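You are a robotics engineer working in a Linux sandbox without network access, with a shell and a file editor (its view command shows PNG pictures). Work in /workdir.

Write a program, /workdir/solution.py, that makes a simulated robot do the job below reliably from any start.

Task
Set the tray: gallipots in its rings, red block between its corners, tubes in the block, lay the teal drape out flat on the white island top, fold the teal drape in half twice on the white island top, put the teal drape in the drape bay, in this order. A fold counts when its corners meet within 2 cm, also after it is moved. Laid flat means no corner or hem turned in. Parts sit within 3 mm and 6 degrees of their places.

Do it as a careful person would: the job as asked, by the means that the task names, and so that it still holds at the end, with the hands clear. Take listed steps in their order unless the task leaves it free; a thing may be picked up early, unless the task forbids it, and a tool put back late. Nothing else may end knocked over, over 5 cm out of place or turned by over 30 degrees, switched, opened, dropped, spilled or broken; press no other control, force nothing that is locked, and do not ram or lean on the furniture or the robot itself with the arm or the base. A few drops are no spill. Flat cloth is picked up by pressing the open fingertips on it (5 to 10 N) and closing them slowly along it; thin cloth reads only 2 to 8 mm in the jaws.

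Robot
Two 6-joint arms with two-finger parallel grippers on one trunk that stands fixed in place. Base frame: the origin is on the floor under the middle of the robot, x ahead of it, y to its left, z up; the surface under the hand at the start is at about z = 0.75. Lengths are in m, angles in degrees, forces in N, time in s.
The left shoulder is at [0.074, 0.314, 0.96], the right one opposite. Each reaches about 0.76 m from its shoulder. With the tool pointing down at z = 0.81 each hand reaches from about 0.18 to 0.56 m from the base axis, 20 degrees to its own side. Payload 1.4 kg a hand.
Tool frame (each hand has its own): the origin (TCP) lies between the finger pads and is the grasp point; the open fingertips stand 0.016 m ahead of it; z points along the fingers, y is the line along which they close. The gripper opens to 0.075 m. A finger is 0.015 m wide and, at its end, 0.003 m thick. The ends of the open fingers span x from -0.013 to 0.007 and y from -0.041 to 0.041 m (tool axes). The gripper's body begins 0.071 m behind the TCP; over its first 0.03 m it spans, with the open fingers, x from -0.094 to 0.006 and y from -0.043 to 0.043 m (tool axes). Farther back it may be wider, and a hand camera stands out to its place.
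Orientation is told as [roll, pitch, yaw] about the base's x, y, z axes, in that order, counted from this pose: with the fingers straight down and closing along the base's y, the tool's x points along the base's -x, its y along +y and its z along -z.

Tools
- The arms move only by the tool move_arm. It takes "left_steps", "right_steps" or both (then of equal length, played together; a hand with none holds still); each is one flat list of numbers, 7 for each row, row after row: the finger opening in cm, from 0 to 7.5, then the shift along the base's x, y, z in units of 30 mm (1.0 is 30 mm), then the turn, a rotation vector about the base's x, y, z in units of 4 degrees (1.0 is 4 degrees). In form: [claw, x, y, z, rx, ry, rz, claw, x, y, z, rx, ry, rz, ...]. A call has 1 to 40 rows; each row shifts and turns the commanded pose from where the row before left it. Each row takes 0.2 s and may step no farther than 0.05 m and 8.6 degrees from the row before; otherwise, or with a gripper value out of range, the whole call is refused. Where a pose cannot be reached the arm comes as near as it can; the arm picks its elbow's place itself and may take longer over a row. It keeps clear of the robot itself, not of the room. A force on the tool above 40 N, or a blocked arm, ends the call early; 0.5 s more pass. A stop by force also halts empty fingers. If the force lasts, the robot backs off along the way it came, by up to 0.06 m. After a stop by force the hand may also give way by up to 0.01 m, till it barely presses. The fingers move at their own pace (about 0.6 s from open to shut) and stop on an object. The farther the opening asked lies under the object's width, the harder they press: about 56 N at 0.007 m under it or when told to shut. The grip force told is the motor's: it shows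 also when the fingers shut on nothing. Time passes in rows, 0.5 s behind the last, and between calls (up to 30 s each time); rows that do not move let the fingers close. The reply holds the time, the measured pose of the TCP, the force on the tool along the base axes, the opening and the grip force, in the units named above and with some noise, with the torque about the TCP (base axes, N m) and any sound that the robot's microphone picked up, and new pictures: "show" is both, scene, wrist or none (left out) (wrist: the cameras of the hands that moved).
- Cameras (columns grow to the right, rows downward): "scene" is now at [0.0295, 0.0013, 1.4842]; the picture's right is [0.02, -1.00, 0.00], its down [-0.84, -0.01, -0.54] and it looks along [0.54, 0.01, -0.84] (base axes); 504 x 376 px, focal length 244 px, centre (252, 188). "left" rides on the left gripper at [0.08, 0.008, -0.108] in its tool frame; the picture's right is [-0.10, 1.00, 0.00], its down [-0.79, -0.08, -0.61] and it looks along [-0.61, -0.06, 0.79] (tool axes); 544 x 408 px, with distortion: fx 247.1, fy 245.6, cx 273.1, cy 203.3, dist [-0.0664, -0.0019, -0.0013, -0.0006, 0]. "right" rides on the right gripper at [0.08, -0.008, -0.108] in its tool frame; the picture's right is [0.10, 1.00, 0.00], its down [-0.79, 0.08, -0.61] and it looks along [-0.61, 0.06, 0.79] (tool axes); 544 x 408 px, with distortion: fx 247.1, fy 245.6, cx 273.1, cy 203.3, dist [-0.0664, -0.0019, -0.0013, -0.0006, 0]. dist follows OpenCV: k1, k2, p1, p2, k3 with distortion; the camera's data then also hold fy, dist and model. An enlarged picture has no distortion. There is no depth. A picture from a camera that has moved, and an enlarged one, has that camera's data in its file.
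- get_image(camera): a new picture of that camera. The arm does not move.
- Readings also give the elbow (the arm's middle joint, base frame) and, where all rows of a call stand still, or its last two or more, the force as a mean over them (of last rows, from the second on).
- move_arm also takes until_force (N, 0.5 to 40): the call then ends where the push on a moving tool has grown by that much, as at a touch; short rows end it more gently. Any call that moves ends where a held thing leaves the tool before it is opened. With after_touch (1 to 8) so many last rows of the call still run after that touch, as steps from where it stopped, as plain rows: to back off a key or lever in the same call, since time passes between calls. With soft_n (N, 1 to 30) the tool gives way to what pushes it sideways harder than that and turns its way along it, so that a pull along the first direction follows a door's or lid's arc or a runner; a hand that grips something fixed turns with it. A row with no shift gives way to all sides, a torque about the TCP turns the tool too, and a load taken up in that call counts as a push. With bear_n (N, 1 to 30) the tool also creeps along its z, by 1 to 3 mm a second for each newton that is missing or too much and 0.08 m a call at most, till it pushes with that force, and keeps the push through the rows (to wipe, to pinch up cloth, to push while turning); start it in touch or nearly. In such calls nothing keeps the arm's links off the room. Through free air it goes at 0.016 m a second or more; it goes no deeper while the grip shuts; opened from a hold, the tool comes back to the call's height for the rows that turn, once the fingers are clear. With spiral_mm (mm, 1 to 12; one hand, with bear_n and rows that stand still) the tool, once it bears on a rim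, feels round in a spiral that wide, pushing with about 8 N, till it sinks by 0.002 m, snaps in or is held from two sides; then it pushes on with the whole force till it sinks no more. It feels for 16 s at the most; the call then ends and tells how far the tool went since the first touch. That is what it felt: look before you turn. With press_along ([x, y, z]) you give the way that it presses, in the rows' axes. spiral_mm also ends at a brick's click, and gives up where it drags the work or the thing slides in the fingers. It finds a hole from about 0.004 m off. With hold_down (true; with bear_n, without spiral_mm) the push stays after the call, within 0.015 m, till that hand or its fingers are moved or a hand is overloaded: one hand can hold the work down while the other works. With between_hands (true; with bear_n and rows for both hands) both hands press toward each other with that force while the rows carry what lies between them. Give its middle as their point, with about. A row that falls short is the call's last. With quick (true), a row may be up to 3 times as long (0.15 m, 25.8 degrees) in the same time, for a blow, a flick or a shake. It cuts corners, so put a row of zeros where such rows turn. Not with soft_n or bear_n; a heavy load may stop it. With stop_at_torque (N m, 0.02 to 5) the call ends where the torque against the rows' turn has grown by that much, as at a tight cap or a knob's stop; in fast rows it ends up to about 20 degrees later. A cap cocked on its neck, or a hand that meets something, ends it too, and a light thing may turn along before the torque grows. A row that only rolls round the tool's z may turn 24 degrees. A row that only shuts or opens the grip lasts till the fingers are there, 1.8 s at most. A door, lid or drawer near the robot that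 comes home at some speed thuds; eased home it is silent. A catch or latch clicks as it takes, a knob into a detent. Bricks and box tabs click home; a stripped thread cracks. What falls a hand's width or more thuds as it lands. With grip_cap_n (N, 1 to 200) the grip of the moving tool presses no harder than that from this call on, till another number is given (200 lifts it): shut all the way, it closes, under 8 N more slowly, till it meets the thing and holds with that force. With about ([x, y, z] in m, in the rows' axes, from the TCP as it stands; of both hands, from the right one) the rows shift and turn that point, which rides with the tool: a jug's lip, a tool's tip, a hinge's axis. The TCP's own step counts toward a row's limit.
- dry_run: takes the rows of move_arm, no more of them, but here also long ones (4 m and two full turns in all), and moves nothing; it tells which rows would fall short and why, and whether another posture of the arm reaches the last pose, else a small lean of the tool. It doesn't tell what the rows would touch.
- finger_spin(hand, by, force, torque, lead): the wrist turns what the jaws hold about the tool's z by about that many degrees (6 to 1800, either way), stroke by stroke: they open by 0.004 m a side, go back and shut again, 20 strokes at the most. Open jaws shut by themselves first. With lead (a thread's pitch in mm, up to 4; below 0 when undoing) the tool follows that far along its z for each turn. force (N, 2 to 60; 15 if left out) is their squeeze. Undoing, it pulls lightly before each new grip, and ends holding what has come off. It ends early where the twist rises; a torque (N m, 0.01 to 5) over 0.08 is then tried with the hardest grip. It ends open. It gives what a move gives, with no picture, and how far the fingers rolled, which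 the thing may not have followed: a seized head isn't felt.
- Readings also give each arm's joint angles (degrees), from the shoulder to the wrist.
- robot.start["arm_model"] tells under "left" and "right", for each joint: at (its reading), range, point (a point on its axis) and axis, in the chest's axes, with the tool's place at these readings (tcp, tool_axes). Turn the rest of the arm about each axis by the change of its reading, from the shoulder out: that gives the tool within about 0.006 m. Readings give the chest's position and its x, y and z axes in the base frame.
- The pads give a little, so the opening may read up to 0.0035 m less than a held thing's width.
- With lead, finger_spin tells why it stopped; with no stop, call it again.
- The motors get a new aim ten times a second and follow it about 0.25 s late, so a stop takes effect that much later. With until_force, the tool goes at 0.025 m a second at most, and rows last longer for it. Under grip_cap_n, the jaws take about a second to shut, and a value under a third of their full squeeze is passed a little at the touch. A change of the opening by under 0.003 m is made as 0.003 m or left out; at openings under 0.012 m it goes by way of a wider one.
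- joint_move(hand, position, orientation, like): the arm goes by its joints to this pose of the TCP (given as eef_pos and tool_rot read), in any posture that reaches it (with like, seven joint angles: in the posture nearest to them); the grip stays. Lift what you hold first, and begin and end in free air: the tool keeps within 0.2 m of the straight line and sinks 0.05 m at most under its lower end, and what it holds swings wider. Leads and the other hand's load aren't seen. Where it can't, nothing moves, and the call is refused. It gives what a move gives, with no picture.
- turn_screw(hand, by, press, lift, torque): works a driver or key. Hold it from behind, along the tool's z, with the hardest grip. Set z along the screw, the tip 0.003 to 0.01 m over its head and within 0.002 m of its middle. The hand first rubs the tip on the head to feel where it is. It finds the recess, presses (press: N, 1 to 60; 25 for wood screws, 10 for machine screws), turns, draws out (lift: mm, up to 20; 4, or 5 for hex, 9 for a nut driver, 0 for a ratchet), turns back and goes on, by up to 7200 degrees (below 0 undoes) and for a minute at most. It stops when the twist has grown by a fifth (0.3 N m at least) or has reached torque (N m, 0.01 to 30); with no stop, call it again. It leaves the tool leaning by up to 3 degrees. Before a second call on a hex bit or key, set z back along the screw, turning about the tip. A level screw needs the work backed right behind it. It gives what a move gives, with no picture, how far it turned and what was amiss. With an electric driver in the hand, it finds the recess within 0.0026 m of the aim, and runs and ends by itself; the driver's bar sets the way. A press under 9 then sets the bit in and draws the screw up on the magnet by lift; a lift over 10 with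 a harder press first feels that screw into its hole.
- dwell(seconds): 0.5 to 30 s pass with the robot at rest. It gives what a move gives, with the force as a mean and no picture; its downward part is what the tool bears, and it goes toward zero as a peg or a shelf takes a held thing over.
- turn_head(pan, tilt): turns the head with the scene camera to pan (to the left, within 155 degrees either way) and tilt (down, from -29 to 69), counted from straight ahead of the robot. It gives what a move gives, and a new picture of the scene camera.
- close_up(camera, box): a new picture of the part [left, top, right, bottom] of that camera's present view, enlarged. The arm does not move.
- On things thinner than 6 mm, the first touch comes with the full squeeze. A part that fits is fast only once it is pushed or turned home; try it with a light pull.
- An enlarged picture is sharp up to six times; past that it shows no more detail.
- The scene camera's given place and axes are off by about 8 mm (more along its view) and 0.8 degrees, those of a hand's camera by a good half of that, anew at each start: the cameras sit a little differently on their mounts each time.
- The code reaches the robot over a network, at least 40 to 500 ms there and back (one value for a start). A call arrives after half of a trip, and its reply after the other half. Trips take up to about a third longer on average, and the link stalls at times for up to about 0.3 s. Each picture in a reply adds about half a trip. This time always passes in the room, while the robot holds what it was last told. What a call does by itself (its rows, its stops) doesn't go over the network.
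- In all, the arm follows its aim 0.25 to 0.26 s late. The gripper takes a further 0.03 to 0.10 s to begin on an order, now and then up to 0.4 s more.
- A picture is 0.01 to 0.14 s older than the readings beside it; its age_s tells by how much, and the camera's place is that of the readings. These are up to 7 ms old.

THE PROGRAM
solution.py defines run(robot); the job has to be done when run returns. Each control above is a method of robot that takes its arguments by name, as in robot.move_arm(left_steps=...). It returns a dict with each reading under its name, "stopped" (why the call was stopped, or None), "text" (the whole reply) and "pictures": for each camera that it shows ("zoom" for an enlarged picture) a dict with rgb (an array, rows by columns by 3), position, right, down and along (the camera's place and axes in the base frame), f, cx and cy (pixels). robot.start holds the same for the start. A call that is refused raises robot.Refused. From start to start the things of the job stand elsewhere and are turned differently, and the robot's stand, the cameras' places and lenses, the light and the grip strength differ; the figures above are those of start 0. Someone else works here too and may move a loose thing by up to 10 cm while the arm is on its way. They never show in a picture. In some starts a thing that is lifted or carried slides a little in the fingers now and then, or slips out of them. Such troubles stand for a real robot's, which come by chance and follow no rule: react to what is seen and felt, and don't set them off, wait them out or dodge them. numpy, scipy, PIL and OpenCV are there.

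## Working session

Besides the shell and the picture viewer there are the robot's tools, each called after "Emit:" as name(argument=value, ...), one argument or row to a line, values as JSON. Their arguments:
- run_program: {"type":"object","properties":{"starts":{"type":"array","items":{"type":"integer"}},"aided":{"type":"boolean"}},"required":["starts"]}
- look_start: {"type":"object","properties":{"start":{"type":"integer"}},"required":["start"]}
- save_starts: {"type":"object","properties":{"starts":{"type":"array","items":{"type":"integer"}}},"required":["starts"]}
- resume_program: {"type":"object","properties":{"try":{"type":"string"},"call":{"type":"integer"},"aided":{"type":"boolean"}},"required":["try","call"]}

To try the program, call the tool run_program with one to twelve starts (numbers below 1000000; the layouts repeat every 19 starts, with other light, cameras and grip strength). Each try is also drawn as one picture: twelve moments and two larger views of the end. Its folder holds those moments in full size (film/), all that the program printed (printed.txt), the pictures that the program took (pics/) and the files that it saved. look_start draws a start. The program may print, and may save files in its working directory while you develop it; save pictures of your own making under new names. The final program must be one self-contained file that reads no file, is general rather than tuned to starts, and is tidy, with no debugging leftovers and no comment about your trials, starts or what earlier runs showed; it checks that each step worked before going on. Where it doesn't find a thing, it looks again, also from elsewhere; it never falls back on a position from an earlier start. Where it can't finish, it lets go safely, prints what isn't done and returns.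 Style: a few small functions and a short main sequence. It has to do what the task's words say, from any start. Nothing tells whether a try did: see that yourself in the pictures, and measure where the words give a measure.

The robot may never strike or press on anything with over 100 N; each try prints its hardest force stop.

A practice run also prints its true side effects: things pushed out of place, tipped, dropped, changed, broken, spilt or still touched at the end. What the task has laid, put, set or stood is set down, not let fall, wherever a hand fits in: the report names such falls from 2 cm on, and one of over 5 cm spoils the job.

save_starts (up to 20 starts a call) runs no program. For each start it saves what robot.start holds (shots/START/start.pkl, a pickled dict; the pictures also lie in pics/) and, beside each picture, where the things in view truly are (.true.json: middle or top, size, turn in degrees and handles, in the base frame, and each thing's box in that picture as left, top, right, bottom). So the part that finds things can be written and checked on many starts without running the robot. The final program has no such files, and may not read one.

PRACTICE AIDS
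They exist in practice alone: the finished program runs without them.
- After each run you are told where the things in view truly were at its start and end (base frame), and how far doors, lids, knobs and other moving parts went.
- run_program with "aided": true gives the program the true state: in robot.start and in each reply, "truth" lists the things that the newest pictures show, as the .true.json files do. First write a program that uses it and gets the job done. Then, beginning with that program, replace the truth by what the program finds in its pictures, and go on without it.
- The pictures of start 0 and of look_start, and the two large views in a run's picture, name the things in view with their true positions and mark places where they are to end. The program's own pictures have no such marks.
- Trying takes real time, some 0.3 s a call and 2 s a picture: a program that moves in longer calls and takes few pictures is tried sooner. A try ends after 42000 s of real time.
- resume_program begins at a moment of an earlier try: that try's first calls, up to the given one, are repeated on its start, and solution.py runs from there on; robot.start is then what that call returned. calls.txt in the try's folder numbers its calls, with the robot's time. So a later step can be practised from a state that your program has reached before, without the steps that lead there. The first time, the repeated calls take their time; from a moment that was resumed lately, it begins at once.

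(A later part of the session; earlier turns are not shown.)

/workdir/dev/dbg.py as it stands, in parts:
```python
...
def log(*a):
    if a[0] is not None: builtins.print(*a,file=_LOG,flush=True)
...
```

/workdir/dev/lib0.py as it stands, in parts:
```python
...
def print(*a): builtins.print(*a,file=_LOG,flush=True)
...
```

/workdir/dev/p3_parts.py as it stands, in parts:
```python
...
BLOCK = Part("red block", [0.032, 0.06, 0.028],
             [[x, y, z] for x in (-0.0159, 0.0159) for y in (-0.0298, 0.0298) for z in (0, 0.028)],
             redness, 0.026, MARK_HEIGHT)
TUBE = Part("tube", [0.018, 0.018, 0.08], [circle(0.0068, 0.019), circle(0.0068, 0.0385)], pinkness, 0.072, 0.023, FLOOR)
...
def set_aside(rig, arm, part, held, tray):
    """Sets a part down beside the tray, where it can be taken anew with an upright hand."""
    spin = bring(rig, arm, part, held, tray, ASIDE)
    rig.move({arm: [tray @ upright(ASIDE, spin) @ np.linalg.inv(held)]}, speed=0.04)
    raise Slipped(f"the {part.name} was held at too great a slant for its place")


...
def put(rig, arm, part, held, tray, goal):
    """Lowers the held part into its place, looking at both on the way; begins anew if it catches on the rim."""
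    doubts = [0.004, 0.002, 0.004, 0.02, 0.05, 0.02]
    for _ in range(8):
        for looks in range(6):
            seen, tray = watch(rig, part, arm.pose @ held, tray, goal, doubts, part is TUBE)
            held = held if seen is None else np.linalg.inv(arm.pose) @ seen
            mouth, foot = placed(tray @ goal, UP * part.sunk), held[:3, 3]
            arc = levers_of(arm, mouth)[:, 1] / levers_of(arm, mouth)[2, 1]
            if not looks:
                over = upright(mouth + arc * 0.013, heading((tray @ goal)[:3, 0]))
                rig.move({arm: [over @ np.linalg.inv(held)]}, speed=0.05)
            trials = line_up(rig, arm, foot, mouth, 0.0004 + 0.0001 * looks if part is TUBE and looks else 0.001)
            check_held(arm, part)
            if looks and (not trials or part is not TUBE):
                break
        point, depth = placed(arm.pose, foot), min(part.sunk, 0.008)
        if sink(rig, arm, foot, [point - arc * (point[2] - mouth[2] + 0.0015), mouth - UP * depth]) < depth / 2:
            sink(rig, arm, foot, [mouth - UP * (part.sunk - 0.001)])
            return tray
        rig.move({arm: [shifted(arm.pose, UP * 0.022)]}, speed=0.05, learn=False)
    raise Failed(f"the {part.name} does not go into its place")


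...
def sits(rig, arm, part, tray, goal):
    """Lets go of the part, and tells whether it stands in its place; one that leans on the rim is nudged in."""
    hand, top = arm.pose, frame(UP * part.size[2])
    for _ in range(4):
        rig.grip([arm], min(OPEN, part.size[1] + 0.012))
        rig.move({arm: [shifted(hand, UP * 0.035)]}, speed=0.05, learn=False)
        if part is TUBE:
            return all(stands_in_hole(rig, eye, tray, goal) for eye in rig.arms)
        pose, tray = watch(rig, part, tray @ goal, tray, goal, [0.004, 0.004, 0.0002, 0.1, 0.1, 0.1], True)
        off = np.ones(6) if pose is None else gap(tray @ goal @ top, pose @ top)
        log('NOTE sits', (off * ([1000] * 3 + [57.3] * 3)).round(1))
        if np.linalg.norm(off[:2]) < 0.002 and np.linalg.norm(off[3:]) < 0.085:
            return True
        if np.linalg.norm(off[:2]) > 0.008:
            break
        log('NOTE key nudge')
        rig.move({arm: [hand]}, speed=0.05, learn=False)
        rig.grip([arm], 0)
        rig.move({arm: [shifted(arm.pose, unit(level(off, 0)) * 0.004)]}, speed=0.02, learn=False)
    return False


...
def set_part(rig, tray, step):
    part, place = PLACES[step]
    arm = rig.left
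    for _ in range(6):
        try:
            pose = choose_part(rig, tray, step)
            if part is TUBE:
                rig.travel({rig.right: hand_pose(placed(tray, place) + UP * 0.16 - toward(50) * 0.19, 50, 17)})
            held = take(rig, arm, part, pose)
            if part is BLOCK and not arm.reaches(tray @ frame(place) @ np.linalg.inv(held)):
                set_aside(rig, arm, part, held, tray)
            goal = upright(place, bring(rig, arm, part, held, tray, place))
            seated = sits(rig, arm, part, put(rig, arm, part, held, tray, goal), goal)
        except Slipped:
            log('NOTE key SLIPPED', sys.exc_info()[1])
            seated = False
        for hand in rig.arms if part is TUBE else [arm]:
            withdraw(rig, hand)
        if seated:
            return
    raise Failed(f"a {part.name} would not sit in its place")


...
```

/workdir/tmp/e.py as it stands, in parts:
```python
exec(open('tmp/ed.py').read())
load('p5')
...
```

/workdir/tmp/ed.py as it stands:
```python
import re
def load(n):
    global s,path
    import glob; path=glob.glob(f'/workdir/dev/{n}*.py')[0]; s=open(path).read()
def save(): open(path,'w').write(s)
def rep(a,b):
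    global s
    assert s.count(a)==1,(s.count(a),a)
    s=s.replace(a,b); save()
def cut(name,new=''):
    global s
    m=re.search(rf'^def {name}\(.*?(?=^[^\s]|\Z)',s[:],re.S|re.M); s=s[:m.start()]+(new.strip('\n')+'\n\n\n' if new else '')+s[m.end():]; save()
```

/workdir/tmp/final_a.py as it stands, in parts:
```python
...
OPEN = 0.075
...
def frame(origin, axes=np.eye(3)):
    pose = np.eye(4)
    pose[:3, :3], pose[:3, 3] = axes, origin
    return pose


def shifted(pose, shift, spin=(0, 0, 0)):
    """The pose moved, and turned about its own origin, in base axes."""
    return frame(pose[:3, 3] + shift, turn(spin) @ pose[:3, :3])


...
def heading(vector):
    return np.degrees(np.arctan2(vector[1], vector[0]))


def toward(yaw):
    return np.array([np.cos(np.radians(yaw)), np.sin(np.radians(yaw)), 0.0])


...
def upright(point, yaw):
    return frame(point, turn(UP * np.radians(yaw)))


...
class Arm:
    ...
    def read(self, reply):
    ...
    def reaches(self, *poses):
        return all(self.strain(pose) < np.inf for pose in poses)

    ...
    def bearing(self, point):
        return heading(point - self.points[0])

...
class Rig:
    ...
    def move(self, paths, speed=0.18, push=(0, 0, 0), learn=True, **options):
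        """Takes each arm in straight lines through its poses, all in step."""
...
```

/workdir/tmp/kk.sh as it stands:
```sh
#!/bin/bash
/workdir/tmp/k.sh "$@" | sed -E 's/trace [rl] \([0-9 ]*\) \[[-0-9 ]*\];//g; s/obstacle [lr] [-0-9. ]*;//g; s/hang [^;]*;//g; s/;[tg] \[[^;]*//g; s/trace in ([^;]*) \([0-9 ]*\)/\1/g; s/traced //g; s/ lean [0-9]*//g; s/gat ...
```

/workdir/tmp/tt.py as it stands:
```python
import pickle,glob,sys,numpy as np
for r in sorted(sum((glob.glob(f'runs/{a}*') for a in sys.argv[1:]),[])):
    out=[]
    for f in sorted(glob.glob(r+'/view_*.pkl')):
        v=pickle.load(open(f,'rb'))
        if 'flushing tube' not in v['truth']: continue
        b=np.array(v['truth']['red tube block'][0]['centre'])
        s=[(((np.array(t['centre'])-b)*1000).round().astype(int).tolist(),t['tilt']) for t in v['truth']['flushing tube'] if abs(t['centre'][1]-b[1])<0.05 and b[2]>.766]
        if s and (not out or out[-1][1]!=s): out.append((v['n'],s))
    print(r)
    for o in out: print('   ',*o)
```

View /workdir/tmp/m.png

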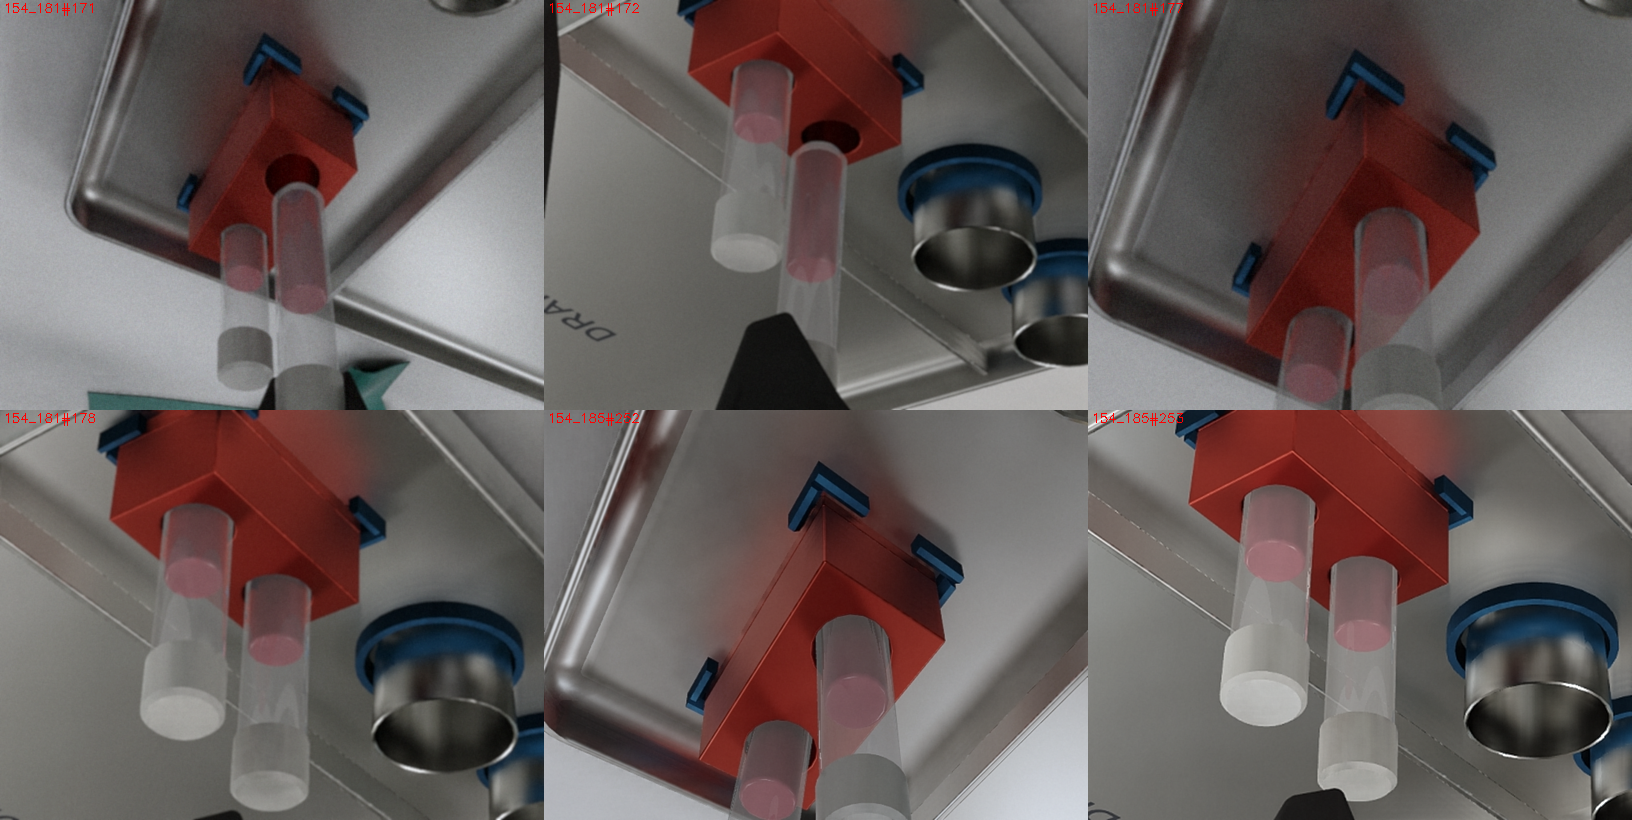

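```bash
cd /workdir && cat > tmp/tu.py <<'E'
import glob,re,sys,numpy as np
nums=lambda s:np.array(list(map(float,re.findall(r'-?\d+\.?\d*(?:e-?\d+)?',s))))
for r in sorted(sum((glob.glob(f'runs/{a}*') for a in sys.argv[1:]),[])):
    L=open(r+'/log.txt').read().split('\n'); out=[]; cur=None
    for i,l in enumerate(L):
        if l.startswith('NOTE width 0.01'):
            cur=dict(lean=nums(l)[1],d=np.zeros(6),jump=nums(L[i-1].split('err')[1])[:3])
        if cur and l.startswith('NOTE part') and 'None' not in l: cur['d']+=nums(l.split('] ',1)[1])
        if cur and l.startswith('NOTE sits tube'):
            f=cur['d'][:2]@[np.cos(np.radians(-50)),np.sin(np.radians(-50))]
            out.append(f"lean {cur['lean']:.0f} fwd {f:5.1f} z {cur['d'][2]:5.1f} jump {cur['jump'][0]:4.1f}"); cur=None
    print(r[5:],' | '.join(out))
E
python3 tmp/tu.py 105_ 132_ 137_ 154_; python3 tmp/tt.py 105_ | awk '/^runs/{if(p)print r,p; r=$0} {p=$0} END{print r,p}'
```

```text
105_start76 lean 15 fwd  -1.7 z   4.3 jump -0.4 | lean 20 fwd   5.9 z   2.7 jump -1.0
105_start77 lean 5 fwd  -1.3 z   1.7 jump -0.7 | lean 15 fwd   4.3 z   4.8 jump -0.7
105_start78 lean 25 fwd   1.3 z  -3.3 jump  0.9 | lean 30 fwd   2.8 z   2.5 jump  0.8
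105_start79 lean 30 fwd  -2.9 z  -0.2 jump  3.1 | lean 40 fwd   1.3 z  -1.7 jump -1.3
105_start80 lean 15 fwd  -0.6 z   5.0 jump -0.2 | lean 25 fwd   0.5 z  -0.6 jump  0.9
105_start81 lean 25 fwd   1.7 z  -1.9 jump  0.4 | lean 35 fwd  -4.2 z  -1.9 jump  3.1
105_start82 lean 20 fwd   9.9 z -10.5 jump -0.3 | lean 25 fwd   3.1 z   2.2 jump -0.0
105_start83 lean 30 fwd   1.0 z   0.7 jump -0.7 | lean 40 fwd  -6.9 z  -2.0 jump  3.4
105_start84 lean 25 fwd   4.7 z   1.2 jump -1.3 | lean 35 fwd   0.1 z  -0.5 jump  1.9
105_start85 lean 15 fwd   2.5 z  -0.2 jump  0.4 | lean 20 fwd   3.9 z  -1.1 jump  1.0
105_start86 lean 20 fwd   4.3 z  -1.6 jump  0.3 | lean 30 fwd   1.8 z  -1.2 jump -1.0
105_start87 lean 25 fwd   0.9 z  -4.0 jump  4.3 | lean 35 fwd   0.6 z  -0.6 jump  1.5
132_start126 lean 25 fwd   2.4 z   3.0 jump -0.7 | lean 30 fwd   4.2 z   1.4 jump -2.0
132_start127 lean 15 fwd   0.5 z   1.6 jump -0.8 | lean 20 fwd   8.6 z   3.2 jump -1.4
132_start128 
132_start129 lean 5 fwd  -1.6 z   5.3 jump -0.0 | lean 15 fwd   3.6 z   4.7 jump -1.6
132_start130 lean 15 fwd   2.6 z  -0.9 jump -0.9 | lean 25 fwd   1.0 z  -1.4 jump  1.0
132_start131 lean 10 fwd   0.5 z   0.5 jump  3.8 | lean 15 fwd   2.9 z  -1.1 jump  2.0
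132_start132 lean 25 fwd   0.0 z  -3.2 jump -0.6 | lean 30 fwd   3.7 z  -2.4 jump -2.7
132_start133 lean 15 fwd   2.0 z  -2.1 jump  0.0 | lean 20 fwd   2.6 z   1.3 jump -0.0
132_start134 lean 5 fwd   1.1 z   3.6 jump -0.6 | lean 15 fwd   2.5 z   2.1 jump -0.9
132_start135 lean 25 fwd   1.9 z   0.1 jump  0.8 | lean 30 fwd  -0.3 z   1.7 jump -0.6
132_start136 lean 30 fwd   2.5 z   2.4 jump  1.5 | lean 40 fwd  -0.5 z  -1.3 jump  1.0
132_start137 lean 20 fwd   4.5 z   0.6 jump -1.8 | lean 25 fwd   1.3 z   3.5 jump -1.6
137_start138 lean 25 fwd   3.0 z   2.0 jump -1.6 | lean 35 fwd  -1.0 z  -0.2 jump  1.1
137_start139 lean 20 fwd   0.9 z  -3.0 jump  4.0 | lean 25 fwd   3.7 z   3.5 jump -1.0
137_start140 lean 30 fwd   1.3 z   0.5 jump  0.7 | lean 40 fwd  -3.2 z  -1.6 jump  2.4
137_start141 lean 25 fwd   3.5 z  -2.2 jump -1.5 | lean 35 fwd   3.4 z   4.4 jump -0.6
137_start142 lean 15 fwd   1.8 z  -2.6 jump  3.3 | lean 20 fwd   3.8 z   1.9 jump -2.7
137_start143 lean 20 fwd   3.4 z   3.5 jump -1.9 | lean 30 fwd   2.5 z  -0.9 jump -0.2
137_start144 lean 25 fwd   2.3 z   0.6 jump -0.7 | lean 35 fwd  -4.9 z  -1.7 jump  3.8
137_start145 lean 20 fwd   3.2 z  -2.0 jump -0.7 | lean 30 fwd  -4.0 z  -6.3 jump  0.8
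137_start146 lean 15 fwd   3.1 z   0.8 jump  0.4 | lean 20 fwd   1.8 z   2.7 jump -1.5
137_start147 lean 15 fwd   0.4 z   4.0 jump -0.3 | lean 25 fwd   1.6 z   0.8 jump  0.6
137_start148 lean 5 fwd  -0.4 z   5.0 jump  0.1 | lean 10 fwd   0.8 z   6.8 jump  0.6
137_start149 lean 15 fwd   1.9 z   0.2 jump -0.2 | lean 25 fwd   3.0 z   2.3 jump -1.4
154_start181 lean 20 fwd   2.8 z  -0.8 jump  0.1 | lean 30 fwd  -4.0 z  -0.2 jump  4.5
154_start183 lean 20 fwd   1.0 z  -1.8 jump  0.6 | lean 30 fwd   6.3 z   1.0 jump -1.8
154_start185 lean 15 fwd   3.0 z  -1.0 jump -0.5 | lean 25 fwd   3.0 z   0.4 jump -0.7
154_start187 lean 15 fwd   2.3 z   2.2 jump -1.7 | lean 25 fwd   1.3 z   1.4 jump -0.5
154_start189 lean 25 fwd   2.6 z   0.4 jump -0.7 | lean 30 fwd   0.3 z  -3.1 jump  0.2
154_start191 lean 5 fwd  -0.7 z  -0.6 jump -0.5 | lean 15 fwd   1.6 z   1.1 jump  0.5
runs/105_start76     381 [([-2, -18, 31], 6), ([1, 16, 31], 0)]
runs/105_start77     363 [([1, -15, 31], 0), ([1, 16, 31], 0)]
runs/105_start78     219 [([0, -16, 31], 0), ([0, 16, 31], 0)]
runs/105_start79     394 [([0, -16, 31], 0), ([0, 16, 31], 0)]
runs/105_start80     371 [([0, -16, 31], 0), ([0, 16, 31], 0)]
runs/105_start81     387 [([0, -16, 31], 0), ([0, 15, 31], 0)]
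runs/105_start82     194 [([0, -16, 31], 0), ([0, 16, 31], 0)]
runs/105_start83     346 [([1, -16, 31], 0), ([0, 16, 31], 0)]
runs/105_start84     386 [([0, -16, 31], 0), ([0, 16, 31], 0)]
runs/105_start85     382 [([0, -16, 31], 0), ([0, 16, 31], 0)]
runs/105_start86     250 [([0, -16, 31], 0), ([0, 16, 31], 0)]
runs/105_start87     397 [([1, -16, 31], 0), ([0, 16, 31], 0)]
```

```bash
cd /workdir && cat > solution.py <<'E'
import numpy as np
def run(robot):
    def look(n):
        r=robot.close_up(camera='right',box=[190,170,350,290])
        print(n,r.get('left_eef_pos'),[(t['name'][:4],t['centre'],t['tilt']) for t in r['truth'] if t['name'] in('flushing tube','red tube block')])
        robot.close_up(camera='left',box=[150,60,390,240])
    look('sunk')
    r=robot.move_arm(left_steps=[3,0,0,0,0,0,0]); print(r['left_eef_pos']); look('open')
    for i in range(3):
        r=robot.move_arm(left_steps=[3,0,0,.4,0,0,0]); print(r['left_eef_pos']); look('up')
E
```

```text
(no output)
```

Emit:
resume_program(
  try="154_start191",
  call=206,
  aided=true,
)

```text
start 191: the program ran to its end; ended at 308 s after 14 calls; force stops 0; side effects: none; picture: runs/155_start191/film.png
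truly, at the start (base frame, m): steel gallipot middle [0.282, 0.377, 0.765], turned 84.0 degrees; steel gallipot middle [0.344, 0.351, 0.765], turned -84.0 degrees; red tube block middle [0.429, 0.376, 0.764], turned -93.0 degrees; flushing tube middle [0.496, 0.386, 0.794], turned -88.0 degrees; flushing tube middle [0.54, 0.387, 0.794], turned -88.0 degrees; teal drape middle [0.413, -0.225, 0.756], its own corners [[0.325, -0.072, 0.751], [0.269, -0.42, 0.751], [0.482, -0.356, 0.751], [0.538, -0.023, 0.752]], 47% lying open; white island top top [0.475, -0.165, 0.75], turned -90.0 degrees; drape bay top [0.486, 0.18, 0.754], turned -90.0 degrees; white tube stand middle [0.518, 0.387, 0.763], turned -88.0 degrees; transfer tray middle [0.428, 0.18, 0.76], turned -90.0 degrees; island labels drawer middle [0.36, 0.115, 0.617], slid to 0.0 (shut 0.0, open 0.361)
truly, at the end (base frame, m): steel gallipot middle [0.3, 0.267, 0.769], turned 66.0 degrees; steel gallipot middle [0.301, 0.198, 0.769], turned -118.0 degrees; red tube block middle [0.3, 0.105, 0.768], turned -91.0 degrees; flushing tube middle [0.298, 0.087, 0.799], turned -147.0 degrees; flushing tube middle [0.301, 0.121, 0.799], turned -151.0 degrees; teal drape middle [0.413, -0.225, 0.756], its own corners [[0.325, -0.072, 0.751], [0.269, -0.42, 0.751], [0.482, -0.356, 0.751], [0.538, -0.023, 0.752]], 47% lying open; white island top top [0.475, -0.165, 0.75], turned -90.0 degrees; drape bay top [0.486, 0.18, 0.754], turned -90.0 degrees; transfer tray middle [0.428, 0.18, 0.76], turned -90.0 degrees; island labels drawer middle [0.36, 0.115, 0.617], slid to 0.0 (shut 0.0, open 0.361); white tube stand middle [0.515, 0.387, 0.763], turned -88.0 degrees; island tissue drawer middle [0.352, 0.115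, 0.428], slid to 0.0 (shut 0.0, open 0.361)
truly, parts that move: island labels drawer slides from 0 (shut) to 361 (open) mm: 0 at the start, 0 to 0 on the way, 0 at the end; island denuding drawer slides from 0 (shut) to 361 (open) mm: 0 at the start, 0 to 0 on the way, 0 at the end; island tissue drawer slides from 0 (shut) to 361 (open) mm: 0 at the start, 0 to 0 on the way, 0 at the end
sunk None [('red ', [0.301, 0.105, 0.768], 1), ('flus', [0.3, 0.088, 0.799], 2), ('flus', [0.303, 0.119, 0.8], 6)]
[0.3124, 0.1118, 0.8267]
open None [('red ', [0.3, 0.105, 0.768], 1), ('flus', [0.297, 0.087, 0.8], 7), ('flus', [0.299, 0.121, 0.8], 2)]
[0.3119, 0.1122, 0.8305]
up None [('red ', [0.3, 0.105, 0.768], 1), ('flus', [0.298, 0.087, 0.8], 7), ('flus', [0.3, 0.122, 0.799], 1)]
[0.3117, 0.1125, 0.8421]
up None [('red ', [0.3, 0.105, 0.768], 0), ('flus', [0.298, 0.087, 0.799], 6), ('flus', [0.301, 0.121, 0.799], 0)]
[0.3135, 0.1112, 0.8546]
up None [('red ', [0.3, 0.105, 0.768], 0), ('flus', [0.298, 0.087, 0.799], 6), ('flus', [0.301, 0.121, 0.799], 0)]
```

```bash
cd /workdir && grep "^#20[3-9]" runs/154_start191/log.txt | cut -c1-180; cat runs/155*/printed.txt; ls runs/155*/pics | tail -24
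```

```text
#203 close_up t=None {'camera': 'left', 'box': [147, 36, 374, 207]}
#204 close_up t=None {'camera': 'right', 'box': [207, 171, 315, 252]}
#205 move_arm t=297.8 | l n=6 at [0.3069 0.1137 0.8421] err [ -2.6   4.4 -20.6][-0.3  4.3 -0.4 -0.3  0.   0.1] F[-4.4  1.4 -0.8] w=0.0165 g=16.0 
#206 move_arm t=299.9 | l n=4 at [0.3085 0.1122 0.8271] err [ -1.    3.  -35.8][-0.4  8.7 -2.3  0.1 -0.2  0.2] F[ 1.2 -1.   1. ] w=0.0165 g=16.0 
#207 move_arm t=301.1 | l n=1 at [0.3088 0.1127 0.8271] err [ -0.7   3.5 -35.8][-0.5  8.7 -2.3  0.  -0.1  0.2] F[-2.   1.9 -0.7] w=0.0306 g=0.0 
#208 move_arm t=302.6 | l n=4 at [0.3072 0.1124 0.86  ] err [-1.3  0.2 -2.1][ 0.1 -0.   0.6 -0.5 -0.  -0.1] F[-0.3  0.6 -2.3] w=0.0306 g=0.0 
#209 close_up t=None {'camera': 'left', 'box': [190, 50, 341, 163]}
sunk None [('red ', [0.301, 0.105, 0.768], 1), ('flus', [0.3, 0.088, 0.799], 2), ('flus', [0.303, 0.119, 0.8], 6)]
[0.3124, 0.1118, 0.8267]
open None [('red ', [0.3, 0.105, 0.768], 1), ('flus', [0.297, 0.087, 0.8], 7), ('flus', [0.299, 0.121, 0.8], 2)]
[0.3119, 0.1122, 0.8305]
up None [('red ', [0.3, 0.105, 0.768], 1), ('flus', [0.298, 0.087, 0.8], 7), ('flus', [0.3, 0.122, 0.799], 1)]
[0.3117, 0.1125, 0.8421]
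up None [('red ', [0.3, 0.105, 0.768], 0), ('flus', [0.298, 0.087, 0.799], 6), ('flus', [0.301, 0.121, 0.799], 0)]
[0.3135, 0.1112, 0.8546]
up None [('red ', [0.3, 0.105, 0.768], 0), ('flus', [0.298, 0.087, 0.799], 6), ('flus', [0.301, 0.121, 0.799], 0)]
242_zoom.json
242_zoom.png
243_zoom.json
243_zoom.png
245_zoom.json
245_zoom.png
246_zoom.json
246_zoom.png
248_zoom.json
248_zoom.png
249_zoom.json
249_zoom.png
251_zoom.json
251_zoom.png
252_zoom.json
252_zoom.png
254_zoom.json
254_zoom.png
255_zoom.json
255_zoom.png
```

```bash
cd /workdir; grep "NOTE" runs/154_start187/log.txt | grep -v "place\|see\|NOTE part" | head -70 | cut -c1-150
```

```text
NOTE key V 1
NOTE survey [2, 1, 2]
NOTE width 0.0396 lean 0.0 J3 135.0
NOTE    true-est [ 1.1 -0.1 -1.9] tilt 0
NOTE creep 5 [ 5.8 -3.   9.7]
NOTE    true-est [-0.1  0.1 -1.2] tilt 2
NOTE creep 0 [ 6.2 -2.2  9.1]
NOTE sink [-1.3  0.8  2.3]
NOTE sink [-1.1  0.7  1.3]
NOTE    true-est [-2.4  0.9  1.5] tilt 3
NOTE sits [ 0.6 -0.7 -0.5 -1.4 -1.7 -0.9]
NOTE survey [2, 1, 2]
NOTE width 0.04 lean 0.0 J3 105.0
NOTE    true-est [ 1.2 -0.3 -2.1] tilt 0
NOTE creep 2 [ 7.6 -0.9 10.8]
NOTE    true-est [-0.2  0.2 -0.6] tilt 1
NOTE creep 10 [ 6.2 -1.6  8.3]
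NOTE sink [-0.8 -0.4  1.9]
NOTE sink [-0.6  0.1  1.1]
NOTE    true-est [-1.6  0.2  1.4] tilt 3
NOTE sits [ 0.7  0.  -0.4 -1.7  1.5  0.6]
NOTE survey [2, 1, 2]
NOTE width 0.0319 lean 0.0 J3 102.0
NOTE    true-est [ 1.2 12.7  3. ] tilt 0
NOTE creep 5 [ 2.2 -2.1  5.4]
NOTE    true-est [-2.  11.4 -0.8] tilt 1
NOTE creep 4 [ 3.7 -3.8  9.3]
NOTE sink [-0.2  0.3  5.5]
NOTE    true-est [-1.3 12.6 -0.4] tilt 3
NOTE creep 8 [ 2.9 -3.1  6.5]
NOTE    true-est [-0.8 11.6  0.3] tilt 3
NOTE creep 3 [ 1.7 -2.9  5.9]
NOTE sink [0.  0.4 5.4]
NOTE    true-est [ 3.1 13.1  2.1] tilt 4
NOTE creep 4 [ 5.5 -5.  11. ]
NOTE    true-est [ 2.  12.2 -1.9] tilt 2
NOTE creep 11 [ 4.4 -3.9  9.8]
NOTE sink [ 0.6 -0.5  6.1]
NOTE    true-est [ 4.3 12.6  2.9] tilt 5
NOTE creep 5 [ 4.9 -5.4 10.8]
NOTE    true-est [-2.4 12.5  1.1] tilt 3
NOTE creep 7 [ 4.9 -4.3 10.5]
NOTE sink [ 0.9 -1.   4.3]
NOTE    true-est [-2.2 12.3  0.6] tilt 5
NOTE creep 4 [ 4.8 -4.1 10.2]
NOTE    true-est [-2.2 12.1  2. ] tilt 3
NOTE creep 0 [ 5.3 -3.7  9.5]
NOTE sink [0.2 0.7 4.3]
NOTE    true-est [-0.3 12.7  0. ] tilt 4
NOTE creep 3 [ 3.9 -4.4  9.4]
NOTE    true-est [-3.  12.9  2.9] tilt 3
NOTE creep 0 [ 4.4 -3.2  7.7]
NOTE sink [0.5 0.  2.6]
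NOTE sink [0.5 0.3 1.5]
NOTE    true-est [-1.8 20.5  1.6] tilt 7
NOTE sits [-0.4 -8.   2.7 -5.9 -2.2  4.1]
NOTE key nudge
NOTE    true-est [0.8 2.6 4.7] tilt 7
NOTE sits [-3.2  4.6 -0.8  3.1 -0.8  0.3]
NOTE key nudge
NOTE    true-est [1.4 2.2 3. ] tilt 8
NOTE sits [-4.6  8.6  0.6  5.6  3.7 -0.2]
NOTE survey [2, 1, 2]
NOTE width 0.0319 lean 0.0 J3 116.0
NOTE    true-est [-0.6  4.3  6.6] tilt 9
NOTE creep 3 [ 3.4 -3.9  9.1]
NOTE    true-est [-0.8  2.5  6. ] tilt 9
NOTE creep 0 [ 3.5 -4.5  9.2]
NOTE sink [-1.2 -0.1  0.4]
NOTE sink [-0.3  0.2 -0.1]
```

```bash
cd /workdir && python3 - <<'E'
exec(open('tmp/ed.py').read())
load('p3')
rep('''            if part is BLOCK and not arm.reaches(tray @ frame(place) @ np.linalg.inv(held)):''',
    '''            if part is BLOCK and not (held[1, 1] > 0.7 and arm.reaches(tray @ frame(place) @ np.linalg.inv(held))):''')
rep('''where it can be taken anew with an upright hand."""''','''where it can be taken anew by its ends and with an upright hand."""''')
rep('''was held at too great a slant for its place''','''was held too awkwardly for its place''')
rep('''min(OPEN, part.size[1] + 0.012))''','''min(0.072, part.size[1] * 1.3))''')
rep('''                over = upright(mouth + arc * 0.013, heading((tray @ goal)[:3, 0]))
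                rig.move({arm: [over @ np.linalg.inv(held)]}, speed=0.05)''',
'''                over, lean = upright(mouth, heading((tray @ goal)[:3, 0])), toward(arm.bearing(mouth) - 90) * 0.055
                rig.move({arm: [shifted(over, arc * 0.013, lean * (part is TUBE)) @ np.linalg.inv(held)]}, speed=0.05)''')
E
cat tmp/w3.py; cat tmp/t22.py; cat tmp/k3.sh; ./tmp/k3.sh 148 | cut -c1-260
```

```text
import re,glob,sys,numpy as np
np.set_printoptions(linewidth=200,precision=1,suppress=True); X=[]
for d in sorted(sum((glob.glob(f'/workdir/runs/{r}*') for r in sys.argv[1:]),[])):
    T=open(d+'/log.txt').read()
    try: S=[np.array(eval(re.findall(rf'NOTE {k} (\[\[.*?\]\])',T)[-1]))[:,:2] for k in ('fold_again','key p','key s','key h','key c','key b')]
    except IndexError: continue
    g=re.findall(r'NOTE key gather l (\S+) lean (\S+) (.*)',T)[-1]
    D=np.diff(S,axis=0); bay=re.findall(r'NOTE key bay (.*)',T)[-1]
    X.append((S[-1][2]-S[0][2])@[-1,1]); X[-1]=(X[-1],d[-12:].replace('start',''),'C',D[:,2].tolist(),'B',(S[-1]-S[0])[1].tolist(),'A',(S[-1]-S[0])[0].tolist(),*g,bay,D[:,2])
for x in sorted(X,key=lambda x:x[0]): print(*x[1:-1])
print(np.mean([x[-1] for x in X],0).tolist().__repr__()[:0],np.mean([x[-1] for x in X],0).ravel(),np.std([x[-1] for x in X],0).ravel())
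# statistics of the corner offsets in the packet's own frame, and best shifts
import sys,glob,re,numpy as np
np.set_printoptions(precision=1,suppress=True,linewidth=200)
R=[];N=[]
for r in sys.argv[1:]:
  for d in sorted(glob.glob(f'/workdir/runs/{r}*')):
    T=open(d+'/log.txt').read(); S={n:eval(v) for n,v in re.findall(r'NOTE (?:key )?(fold_again|p|b) (\[\[.*\]\]) max',T)}
    if len(S)==3: R.append([S['fold_again'],S['p'],S['b']]); N.append(d.split('/')[-1])
R=np.array(R,float); print(len(R))
for k,n in enumerate(('fold','press','bay')):
    X=R[:,k]; print(n,'A-D',np.median(X[:,0],0),X[:,0].std(0),'C-D',np.median(X[:,2],0),X[:,2].std(0),'B-C',np.median(X[:,1]-X[:,2],0),(X[:,1]-X[:,2]).std(0),'B-A',np.median(X[:,1]-X[:,0],0),(X[:,1]-X[:,0]).std(0))
def worst(s):
    X=R.copy(); X[:,:,0,:2]+=s[:2]; X[:,:,1,1]+=s[2]; X[:,:,1:,:2]+=s[3:5]; X=np.concatenate([X,0*X[:,:,:1]],2)
    D=np.linalg.norm(X[:,:,:,None]-X[:,:,None],axis=-1).max((2,3)); return np.maximum(D[:,:2].min(1),D[:,2])
from scipy.optimize import minimize
f=lambda s:np.mean(1/(1+np.exp(-(worst(s)-20)/3)))
o=minimize(f,np.zeros(5),method='Powell'); print(f(np.zeros(5)),np.sort(worst(np.zeros(5)))); print(o.x,o.fun,np.sort(worst(o.x)))
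rng=np.random.default_rng(0)
def sim(km=(1,1),kb=(1,1),ka=(1,1),stage=2,bx=None):
    X=R[:,stage]; a=X[:,0].copy(); b=X[:,1]-X[:,2]; m=(X[:,1]+X[:,2]-X[:,0])/2
    for v,k in ((a,ka),(b,kb),(m,km)):
        mu=np.median(v,0)[:2]; v[:,:2]=(v[:,:2]-mu)*k+([mu[0] if bx is None else bx,0] if v is b else 0)
    i,j,k=rng.integers(len(X),size=(3,20000)); a,b,m=a[i],b[j],m[k]
    C=np.stack([a/2,m+b/2,m-b/2,-a/2],1); D=np.linalg.norm(C[:,:,None]-C[:,None],axis=-1)
    return (D.max((1,2))<20).mean().round(2),(D[:,[0,1,2,3],[1,2,3,0]].max(1)<20).mean().round(2)
X=R[:,2]; m=(X[:,1]+X[:,2]-X[:,0])/2; X=R[:,0]; m0=(X[:,1]+X[:,2]-X[:,0])/2; print('m',np.median(m0,0),m0.std(0),np.median(m,0),m.std(0))
for n,k in dict(base={},nostow=dict(stage=0),my=dict(km=(1,.5)),mx=dict(km=(.5,1)),m=dict(km=(.5,.5)),by=dict(kb=(1,.5)),bx=dict(bx=3),a=dict(ka=(.5,.5)),mb=dict(km=(.5,.5),kb=(1,.5)),mbx=dict(km=(.5,.5),bx=3)).items(): print(n,sim(**k))
for n,x,y in zip(N,m0,m): print(n[:3],n[9:],x[:2],y[:2],end=' | ')
#!/bin/bash
/workdir/tmp/kk.sh "$@" | sed -E 's/;[psh] \[[^;]*//g; s/;c \[[^;]*//g; s/bay [^;]*;//; s/;b \[[^;]*//; s/clearance [0-9.]*;//g; s/V 1;//'
148_169: @21;@60;fold_once [-3 2 18,6 10 17] max 20;@94;turned [2 0 17,10 -7 17] max 20;@106;G 34 [17. 11.];[163 34 26];hem 5;r 27;[145 60 42];hem 2;l 23;reach [36 189 122];home [-2 1];fold_again [5 -6 2,1 -14 1,-7 -13 4] max 15;@221;G 38 [14. 10.];stow [4 -3 
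148_170: @21;@54;fold_once [-11 3 20,6 13 16] max 23;@89;turned [4 8 20,12 -7 16] max 21;@101;G 4 [14. 11.];[154 42 26];hem 2;r 26;[153 46 42];hem 7;l 24;reach [36 191 123];home [13 6];home [8 4];home [0 -1];fold_again [6 -2 2,4 -2 3,2 -4 4] max 6;@211;G 34 [1
148_171: @21;@54;fold_once [-9 0 20,8 12 10] max 21;@88;turned [2 7 20,10 -9 10] max 21;@100;G 35 [16. 16.];[165 47 26];hem -2;r 24;[141 49 42];hem 12;l 24;reach [36 190 119];home [0 3];fold_again [4 -2 2,4 -9 2,0 -5 6] max 10;@209;G 41 [13. 13.];stow [4 1 1,3
148_172: @21;@54;fold_once [0 2 16,12 10 10] max 18;@89;turned [2 0 16,9 -11 11] max 17;@101;G 3 [11. 11.];[161 51 26];hem -7;r 26;[152 43 42];hem 11;l 26;reach [36 203 123];home [-1 3];fold_again [4 -6 2,7 -5 3,3 -3 5] max 9;@204;G 33 [15. 11.];stow [4 -3 2,6
148_173: @21;@68;fold_once [-10 -3 28,10 10 12] max 29;@105;turned [-1 8 25,8 -10 12] max 26;@117;draw 12;G 26 [ 9. 10.];[165 43 26];hem -1;r 26;[141 41 42];hem 9;l 22;reach [36 188 123];home [1 -3];fold_again [5 -6 2,1 -21 0,-3 -17 6] max 21;@235;G 35 [16. 10
148_174: @25;@64;lip 134;[-55 -16 34,8 15 12] max 66;fold_once [-3 8 7,8 15 12] max 20;@108;turned [7 4 6,13 -7 12] max 19;@120;G 36 [17. 19.];[160 49 26];hem -6;r 26;[147 54 42];hem 21;l 26;reach [36 198 126];home [5 6];home [2 2];fold_again [7 4 2,4 -2 2,2 2
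148_175: @23;@54;fold_once [-2 -1 21,9 9 11] max 21;@89;turned [-1 0 20,8 -10 11] max 20;@101;G 27 [15. 11.];[156 49 26];hem -8;r 26;[147 51 42];hem 9;l 24;reach [36 203 123];home [-1 9];home [-1 1];fold_again [2 -9 1,9 -7 2,2 -5 4] max 11;@216;G 35 [16. 12.];
148_176: @21;@54;fold_once [-6 4 18,11 10 10] max 19;@91;turned [5 2 16,8 -10 10] max 16;@103;G 25 [ 7. 13.];[169 42 26];hem -6;r 25;[151 50 42];hem 9;l 25;reach [36 191 122];home [1 4];home [2 5];home [0 0];fold_again [4 -3 2,6 2 3,-2 -2 5] max 9;@211;G 36 [1
148_177: @21;@51;fold_once [-3 2 19,10 12 14] max 20;@88;turned [3 2 18,10 -11 14] max 20;@100;G 29 [10. 12.];[169 37 26];hem 5;r 25;[145 50 42];hem 9;l 25;reach [36 187 117];home [-2 0];fold_again [3 -6 2,6 -5 2,-1 -12 4] max 12;@208;G 31 [11. 12.];stow [4 -4
148_178: @21;@52;fold_once [-11 0 18,8 10 10] max 21;@87;turned [2 10 18,9 -8 11] max 20;@99;G 25 [10. 15.];[188 36 26];hem -5;r 25;[162 54 42];hem 15;l 25;reach [36 193 134];home [-2 3];fold_again [3 -4 2,11 6 2,0 -2 7] max 14;@204;G 36 [10. 13.];stow [3 -1 2
148_179: @23;blunt [0 1 0 0];FAILED Failed(the drape would not lie flat) [(run 1933) (attempt 1921) (lay_flat 1653)];
148_180: @21;@52;fold_once [0 2 10,6 7 12] max 15;@89;turned [2 -2 10,5 -8 11] max 14;@101;G 26 [11. 10.];[160 41 26];hem 6;r 26;[148 49 42];hem 8;l 22;reach [42 206 118];home [-1 2];fold_again [2 -4 2,7 0 2,2 4 5] max 8;@215;G 44 [13. 11.];stow [4 -1 2,6 9 3,
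```

```bash
cd /workdir && python3 tmp/t22.py 148; echo; python3 tmp/t22.py 144 145 146 147 148; echo; python3 tmp/w3.py 148
```

```text
11
fold A-D [ 4. -4.  2.] [1.5 3.2 0.3] C-D [ 0. -4.  5.] [2.8 6.1 1. ] B-C [ 5. -2. -3.] [2.7 4.3 1.4] B-A [2. 1. 0.] [4.1 6.8 0.9]
press A-D [ 4. -4.  2.] [1.8 3.4 0. ] C-D [-4. -2.  5.] [2.8 6.1 0.7] B-C [ 8. -2. -3.] [2.8 4.1 1.3] B-A [1. 1. 0.] [3.5 6.6 0.9]
bay A-D [ 4. -1.  2.] [1.8 3.2 0.4] C-D [-7. -2.  5.] [3.  8.3 0.7] B-C [12. -1. -3.] [3.4 4.8 1.2] B-A [2. 2. 1.] [4.7 7.1 1.1]
0.26633596022675315 [10.4 10.4 11.9 13.  13.2 15.5 17.4 17.4 19.7 21.  23.7]
[-1.   2.5  1.9  3.2  0.8] 0.19001980687867695 [ 9.8 10.2 10.6 13.7 14.  14.3 14.5 16.5 18.4 18.8 19.7]
m [ 0.  -2.   2.5] [3.  5.8 0.5] [-3.5 -0.5  3. ] [3.3 7.1 0.5]
base (np.float64(0.93), np.float64(0.95))
nostow (np.float64(0.98), np.float64(0.99))
my (np.float64(1.0), np.float64(1.0))
mx (np.float64(0.94), np.float64(0.96))
m (np.float64(1.0), np.float64(1.0))
by (np.float64(0.96), np.float64(0.97))
bx (np.float64(0.97), np.float64(0.98))
a (np.float64(0.94), np.float64(0.95))
mb (np.float64(1.0), np.float64(1.0))
mbx (np.float64(1.0), np.float64(1.0))
148 169 [ -5.5 -10.5] [-8. -4.] | 148 170 [ 0. -2.] [-6.5  3.5] | 148 171 [ 0. -6.] [-3.5 -5. ] | 148 172 [ 3. -1.] [-1.  -0.5] | 148 173 [ -3.5 -16. ] [ -5. -16.] | 148 174 [-0.5 -2. ] [-11.5   7.5] | 148 175 [ 4.5 -1.5] [-2.  -1.5] | 148 176 [0.  1.5] [-1.5  2. ] | 148 177 [ 1.  -5.5] [ 0.  -4.5] | 148 178 [4. 4.] [-2.5  3. ] | 148 180 [3.5 4. ] [-5.5 12.5] | 
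23
fold A-D [ 4. -4.  2.] [3.4 3.6 2. ] C-D [ 0. -3.  5.] [4.6 7.1 2.1] B-C [ 5. -2. -3.] [2.4 5.2 2. ] B-A [3. 1. 0.] [6.  7.1 2.3]
press A-D [ 4. -5.  2.] [3.5 3.6 1.7] C-D [-4. -2.  5.] [4.4 7.3 2. ] B-C [ 8. -1. -3.] [2.8 5.5 2. ] B-A [2. 1. 0.] [5.5 7.1 1.8]
bay A-D [ 4. -1.  2.] [3.3 3.6 0.4] C-D [-7. -1.  5.] [4.9 8.  3.5] B-C [11.  0. -3.] [3.1 5.  3. ] B-A [2. 1. 1.] [5.7 7.5 1.1]
0.26844631588613965 [10.4 10.4 11.4 11.9 11.9 12.1 12.2 13.  13.2 14.  14.5 14.7 15.  15.5 17.4 17.4 18.4 19.6 19.7 21.  21.3 23.7 32.9]
[-2.7  1.4 -1.4  0.8  3.3] 0.23061739650330812 [ 9.5 10.5 10.8 10.9 11.3 11.5 12.6 12.6 12.7 13.  14.1 14.3 14.5 15.1 15.3 15.7 16.7 17.6 19.3 19.6 21.8 22.8 29.8]
m [ 0.5 -1.5  2.5] [4.8 6.3 1.7] [-2.5 -1.5  3. ] [4.7 7.  2.1]
base (np.float64(0.82), np.float64(0.84))
nostow (np.float64(0.92), np.float64(0.93))
my (np.float64(0.87), np.float64(0.87))
mx (np.float64(0.86), np.float64(0.88))
m (np.float64(0.9), np.float64(0.91))
by (np.float64(0.87), np.float64(0.88))
bx (np.float64(0.9), np.float64(0.92))
a (np.float64(0.85), np.float64(0.85))
mb (np.float64(0.94), np.float64(0.95))
mbx (np.float64(0.95), np.float64(0.95))
144 151 [-1.5 -0.5] [-2.  6.] | 144 152 [ 2.5 -6.5] [-3.  -8.5] | 144 157 [ -2.5 -15. ] [ -8.5 -15. ] | 144 160 [-1. -3.] [-4.5 -1.5] | 144 161 [9.5 0. ] [ 7.5 -1.5] | 144 162 [9.5 3. ] [2.  2.5] | 144 163 [  0.5 -11. ] [ -2.5 -10. ] | 144 164 [ 8. 10.] [2.5 7.5] | 144 165 [0. 0.] [-3.  1.] | 144 166 [8.  6.5] [5.  6.5] | 144 167 [ 5.5 -1.5] [ 2.5 -2. ] | 144 168 [-11.   -5.5] [-12.5  -8. ] | 148 169 [ -5.5 -10.5] [-8. -4.] | 148 170 [ 0. -2.] [-6.5  3.5] | 148 171 [ 0. -6.] [-3.5 -5. ] | 148 172 [ 3. -1.] [-1.  -0.5] | 148 173 [ -3.5 -16. ] [ -5. -16.] | 148 174 [-0.5 -2. ] [-11.5   7.5] | 148 175 [ 4.5 -1.5] [-2.  -1.5] | 148 176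 [0.  1.5] [-1.5  2. ] | 148 177 [ 1.  -5.5] [ 0.  -4.5] | 148 178 [4. 4.] [-2.5  3. ] | 148 180 [3.5 4. ] [-5.5 12.5] | 
148_173 C [[0, 0], [0, 0], [-1, 0], [-3, 2], [0, 0]] B [1, 1] A [0, 3] 0.0035 36 [16. 10.] [-94, -119] [114, 108]
148_176 C [[-2, 0], [0, -1], [-1, 0], [-1, 3], [0, 0]] B [0, 2] A [-1, 3] 0.0036 36 [15. 15.] [-104, -103] [102, 119]
148_177 C [[-1, -1], [1, 0], [-1, 0], [-2, 4], [0, 0]] B [2, 1] A [1, 2] 0.0031 36 [11. 12.] [-90, -104] [124, 113]
148_171 C [[-5, -2], [-1, 1], [0, 0], [0, 2], [0, 0]] B [-1, 4] A [0, 3] 0.0041 36 [13. 13.] [-98, -102] [105, 116]
148_178 C [[-6, 0], [-1, -1], [0, -1], [-1, 2], [0, 0]] B [-5, 1] A [0, 3] 0.0036 36 [10. 13.] [-87, -99] [108, 120]
148_172 C [[-4, 1], [0, 0], [-2, -1], [0, 3], [-1, -1]] B [-1, 2] A [0, 3] 0.0033 36 [15. 11.] [-105, -105] [99, 114]
148_175 C [[-7, -1], [1, 1], [-1, -1], [-1, 1], [-1, 0]] B [-6, 2] A [-2, 2] 0.0035 36 [16. 12.] [-79, -105] [123, 112]
148_169 C [[-5, 2], [0, 0], [0, 0], [0, 6], [-1, 0]] B [0, 8] A [-1, 3] 0.0038 36 [14. 10.] [-83, -99] [107, 117]
148_170 C [[-6, 2], [1, 0], [-4, 2], [-2, 1], [-1, 0]] B [-2, 9] A [-1, 3] 0.0034 36 [14. 11.] [-78, -85] [124, 144]
148_174 C [[-4, 0], [1, 1], [-4, 2], [-4, 9], [-1, -1]] B [-9, 10] A [1, 2] 0.0044 36 [13. 18.] [-93, -89] [97, 128]
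148_180 C [[-6, 0], [0, 0], [-6, 5], [-4, 5], [1, 1]] B [-1, 9] A [2, 3] 0.0044 36 [13. 11.] [-90, -93] [101, 128]
 [-4.2  0.1  0.2  0.1 -1.8  0.5 -1.6  3.5 -0.4 -0.1] [2.2 1.2 0.7 0.7 1.9 1.7 1.4 2.3 0.6 0.5]
```

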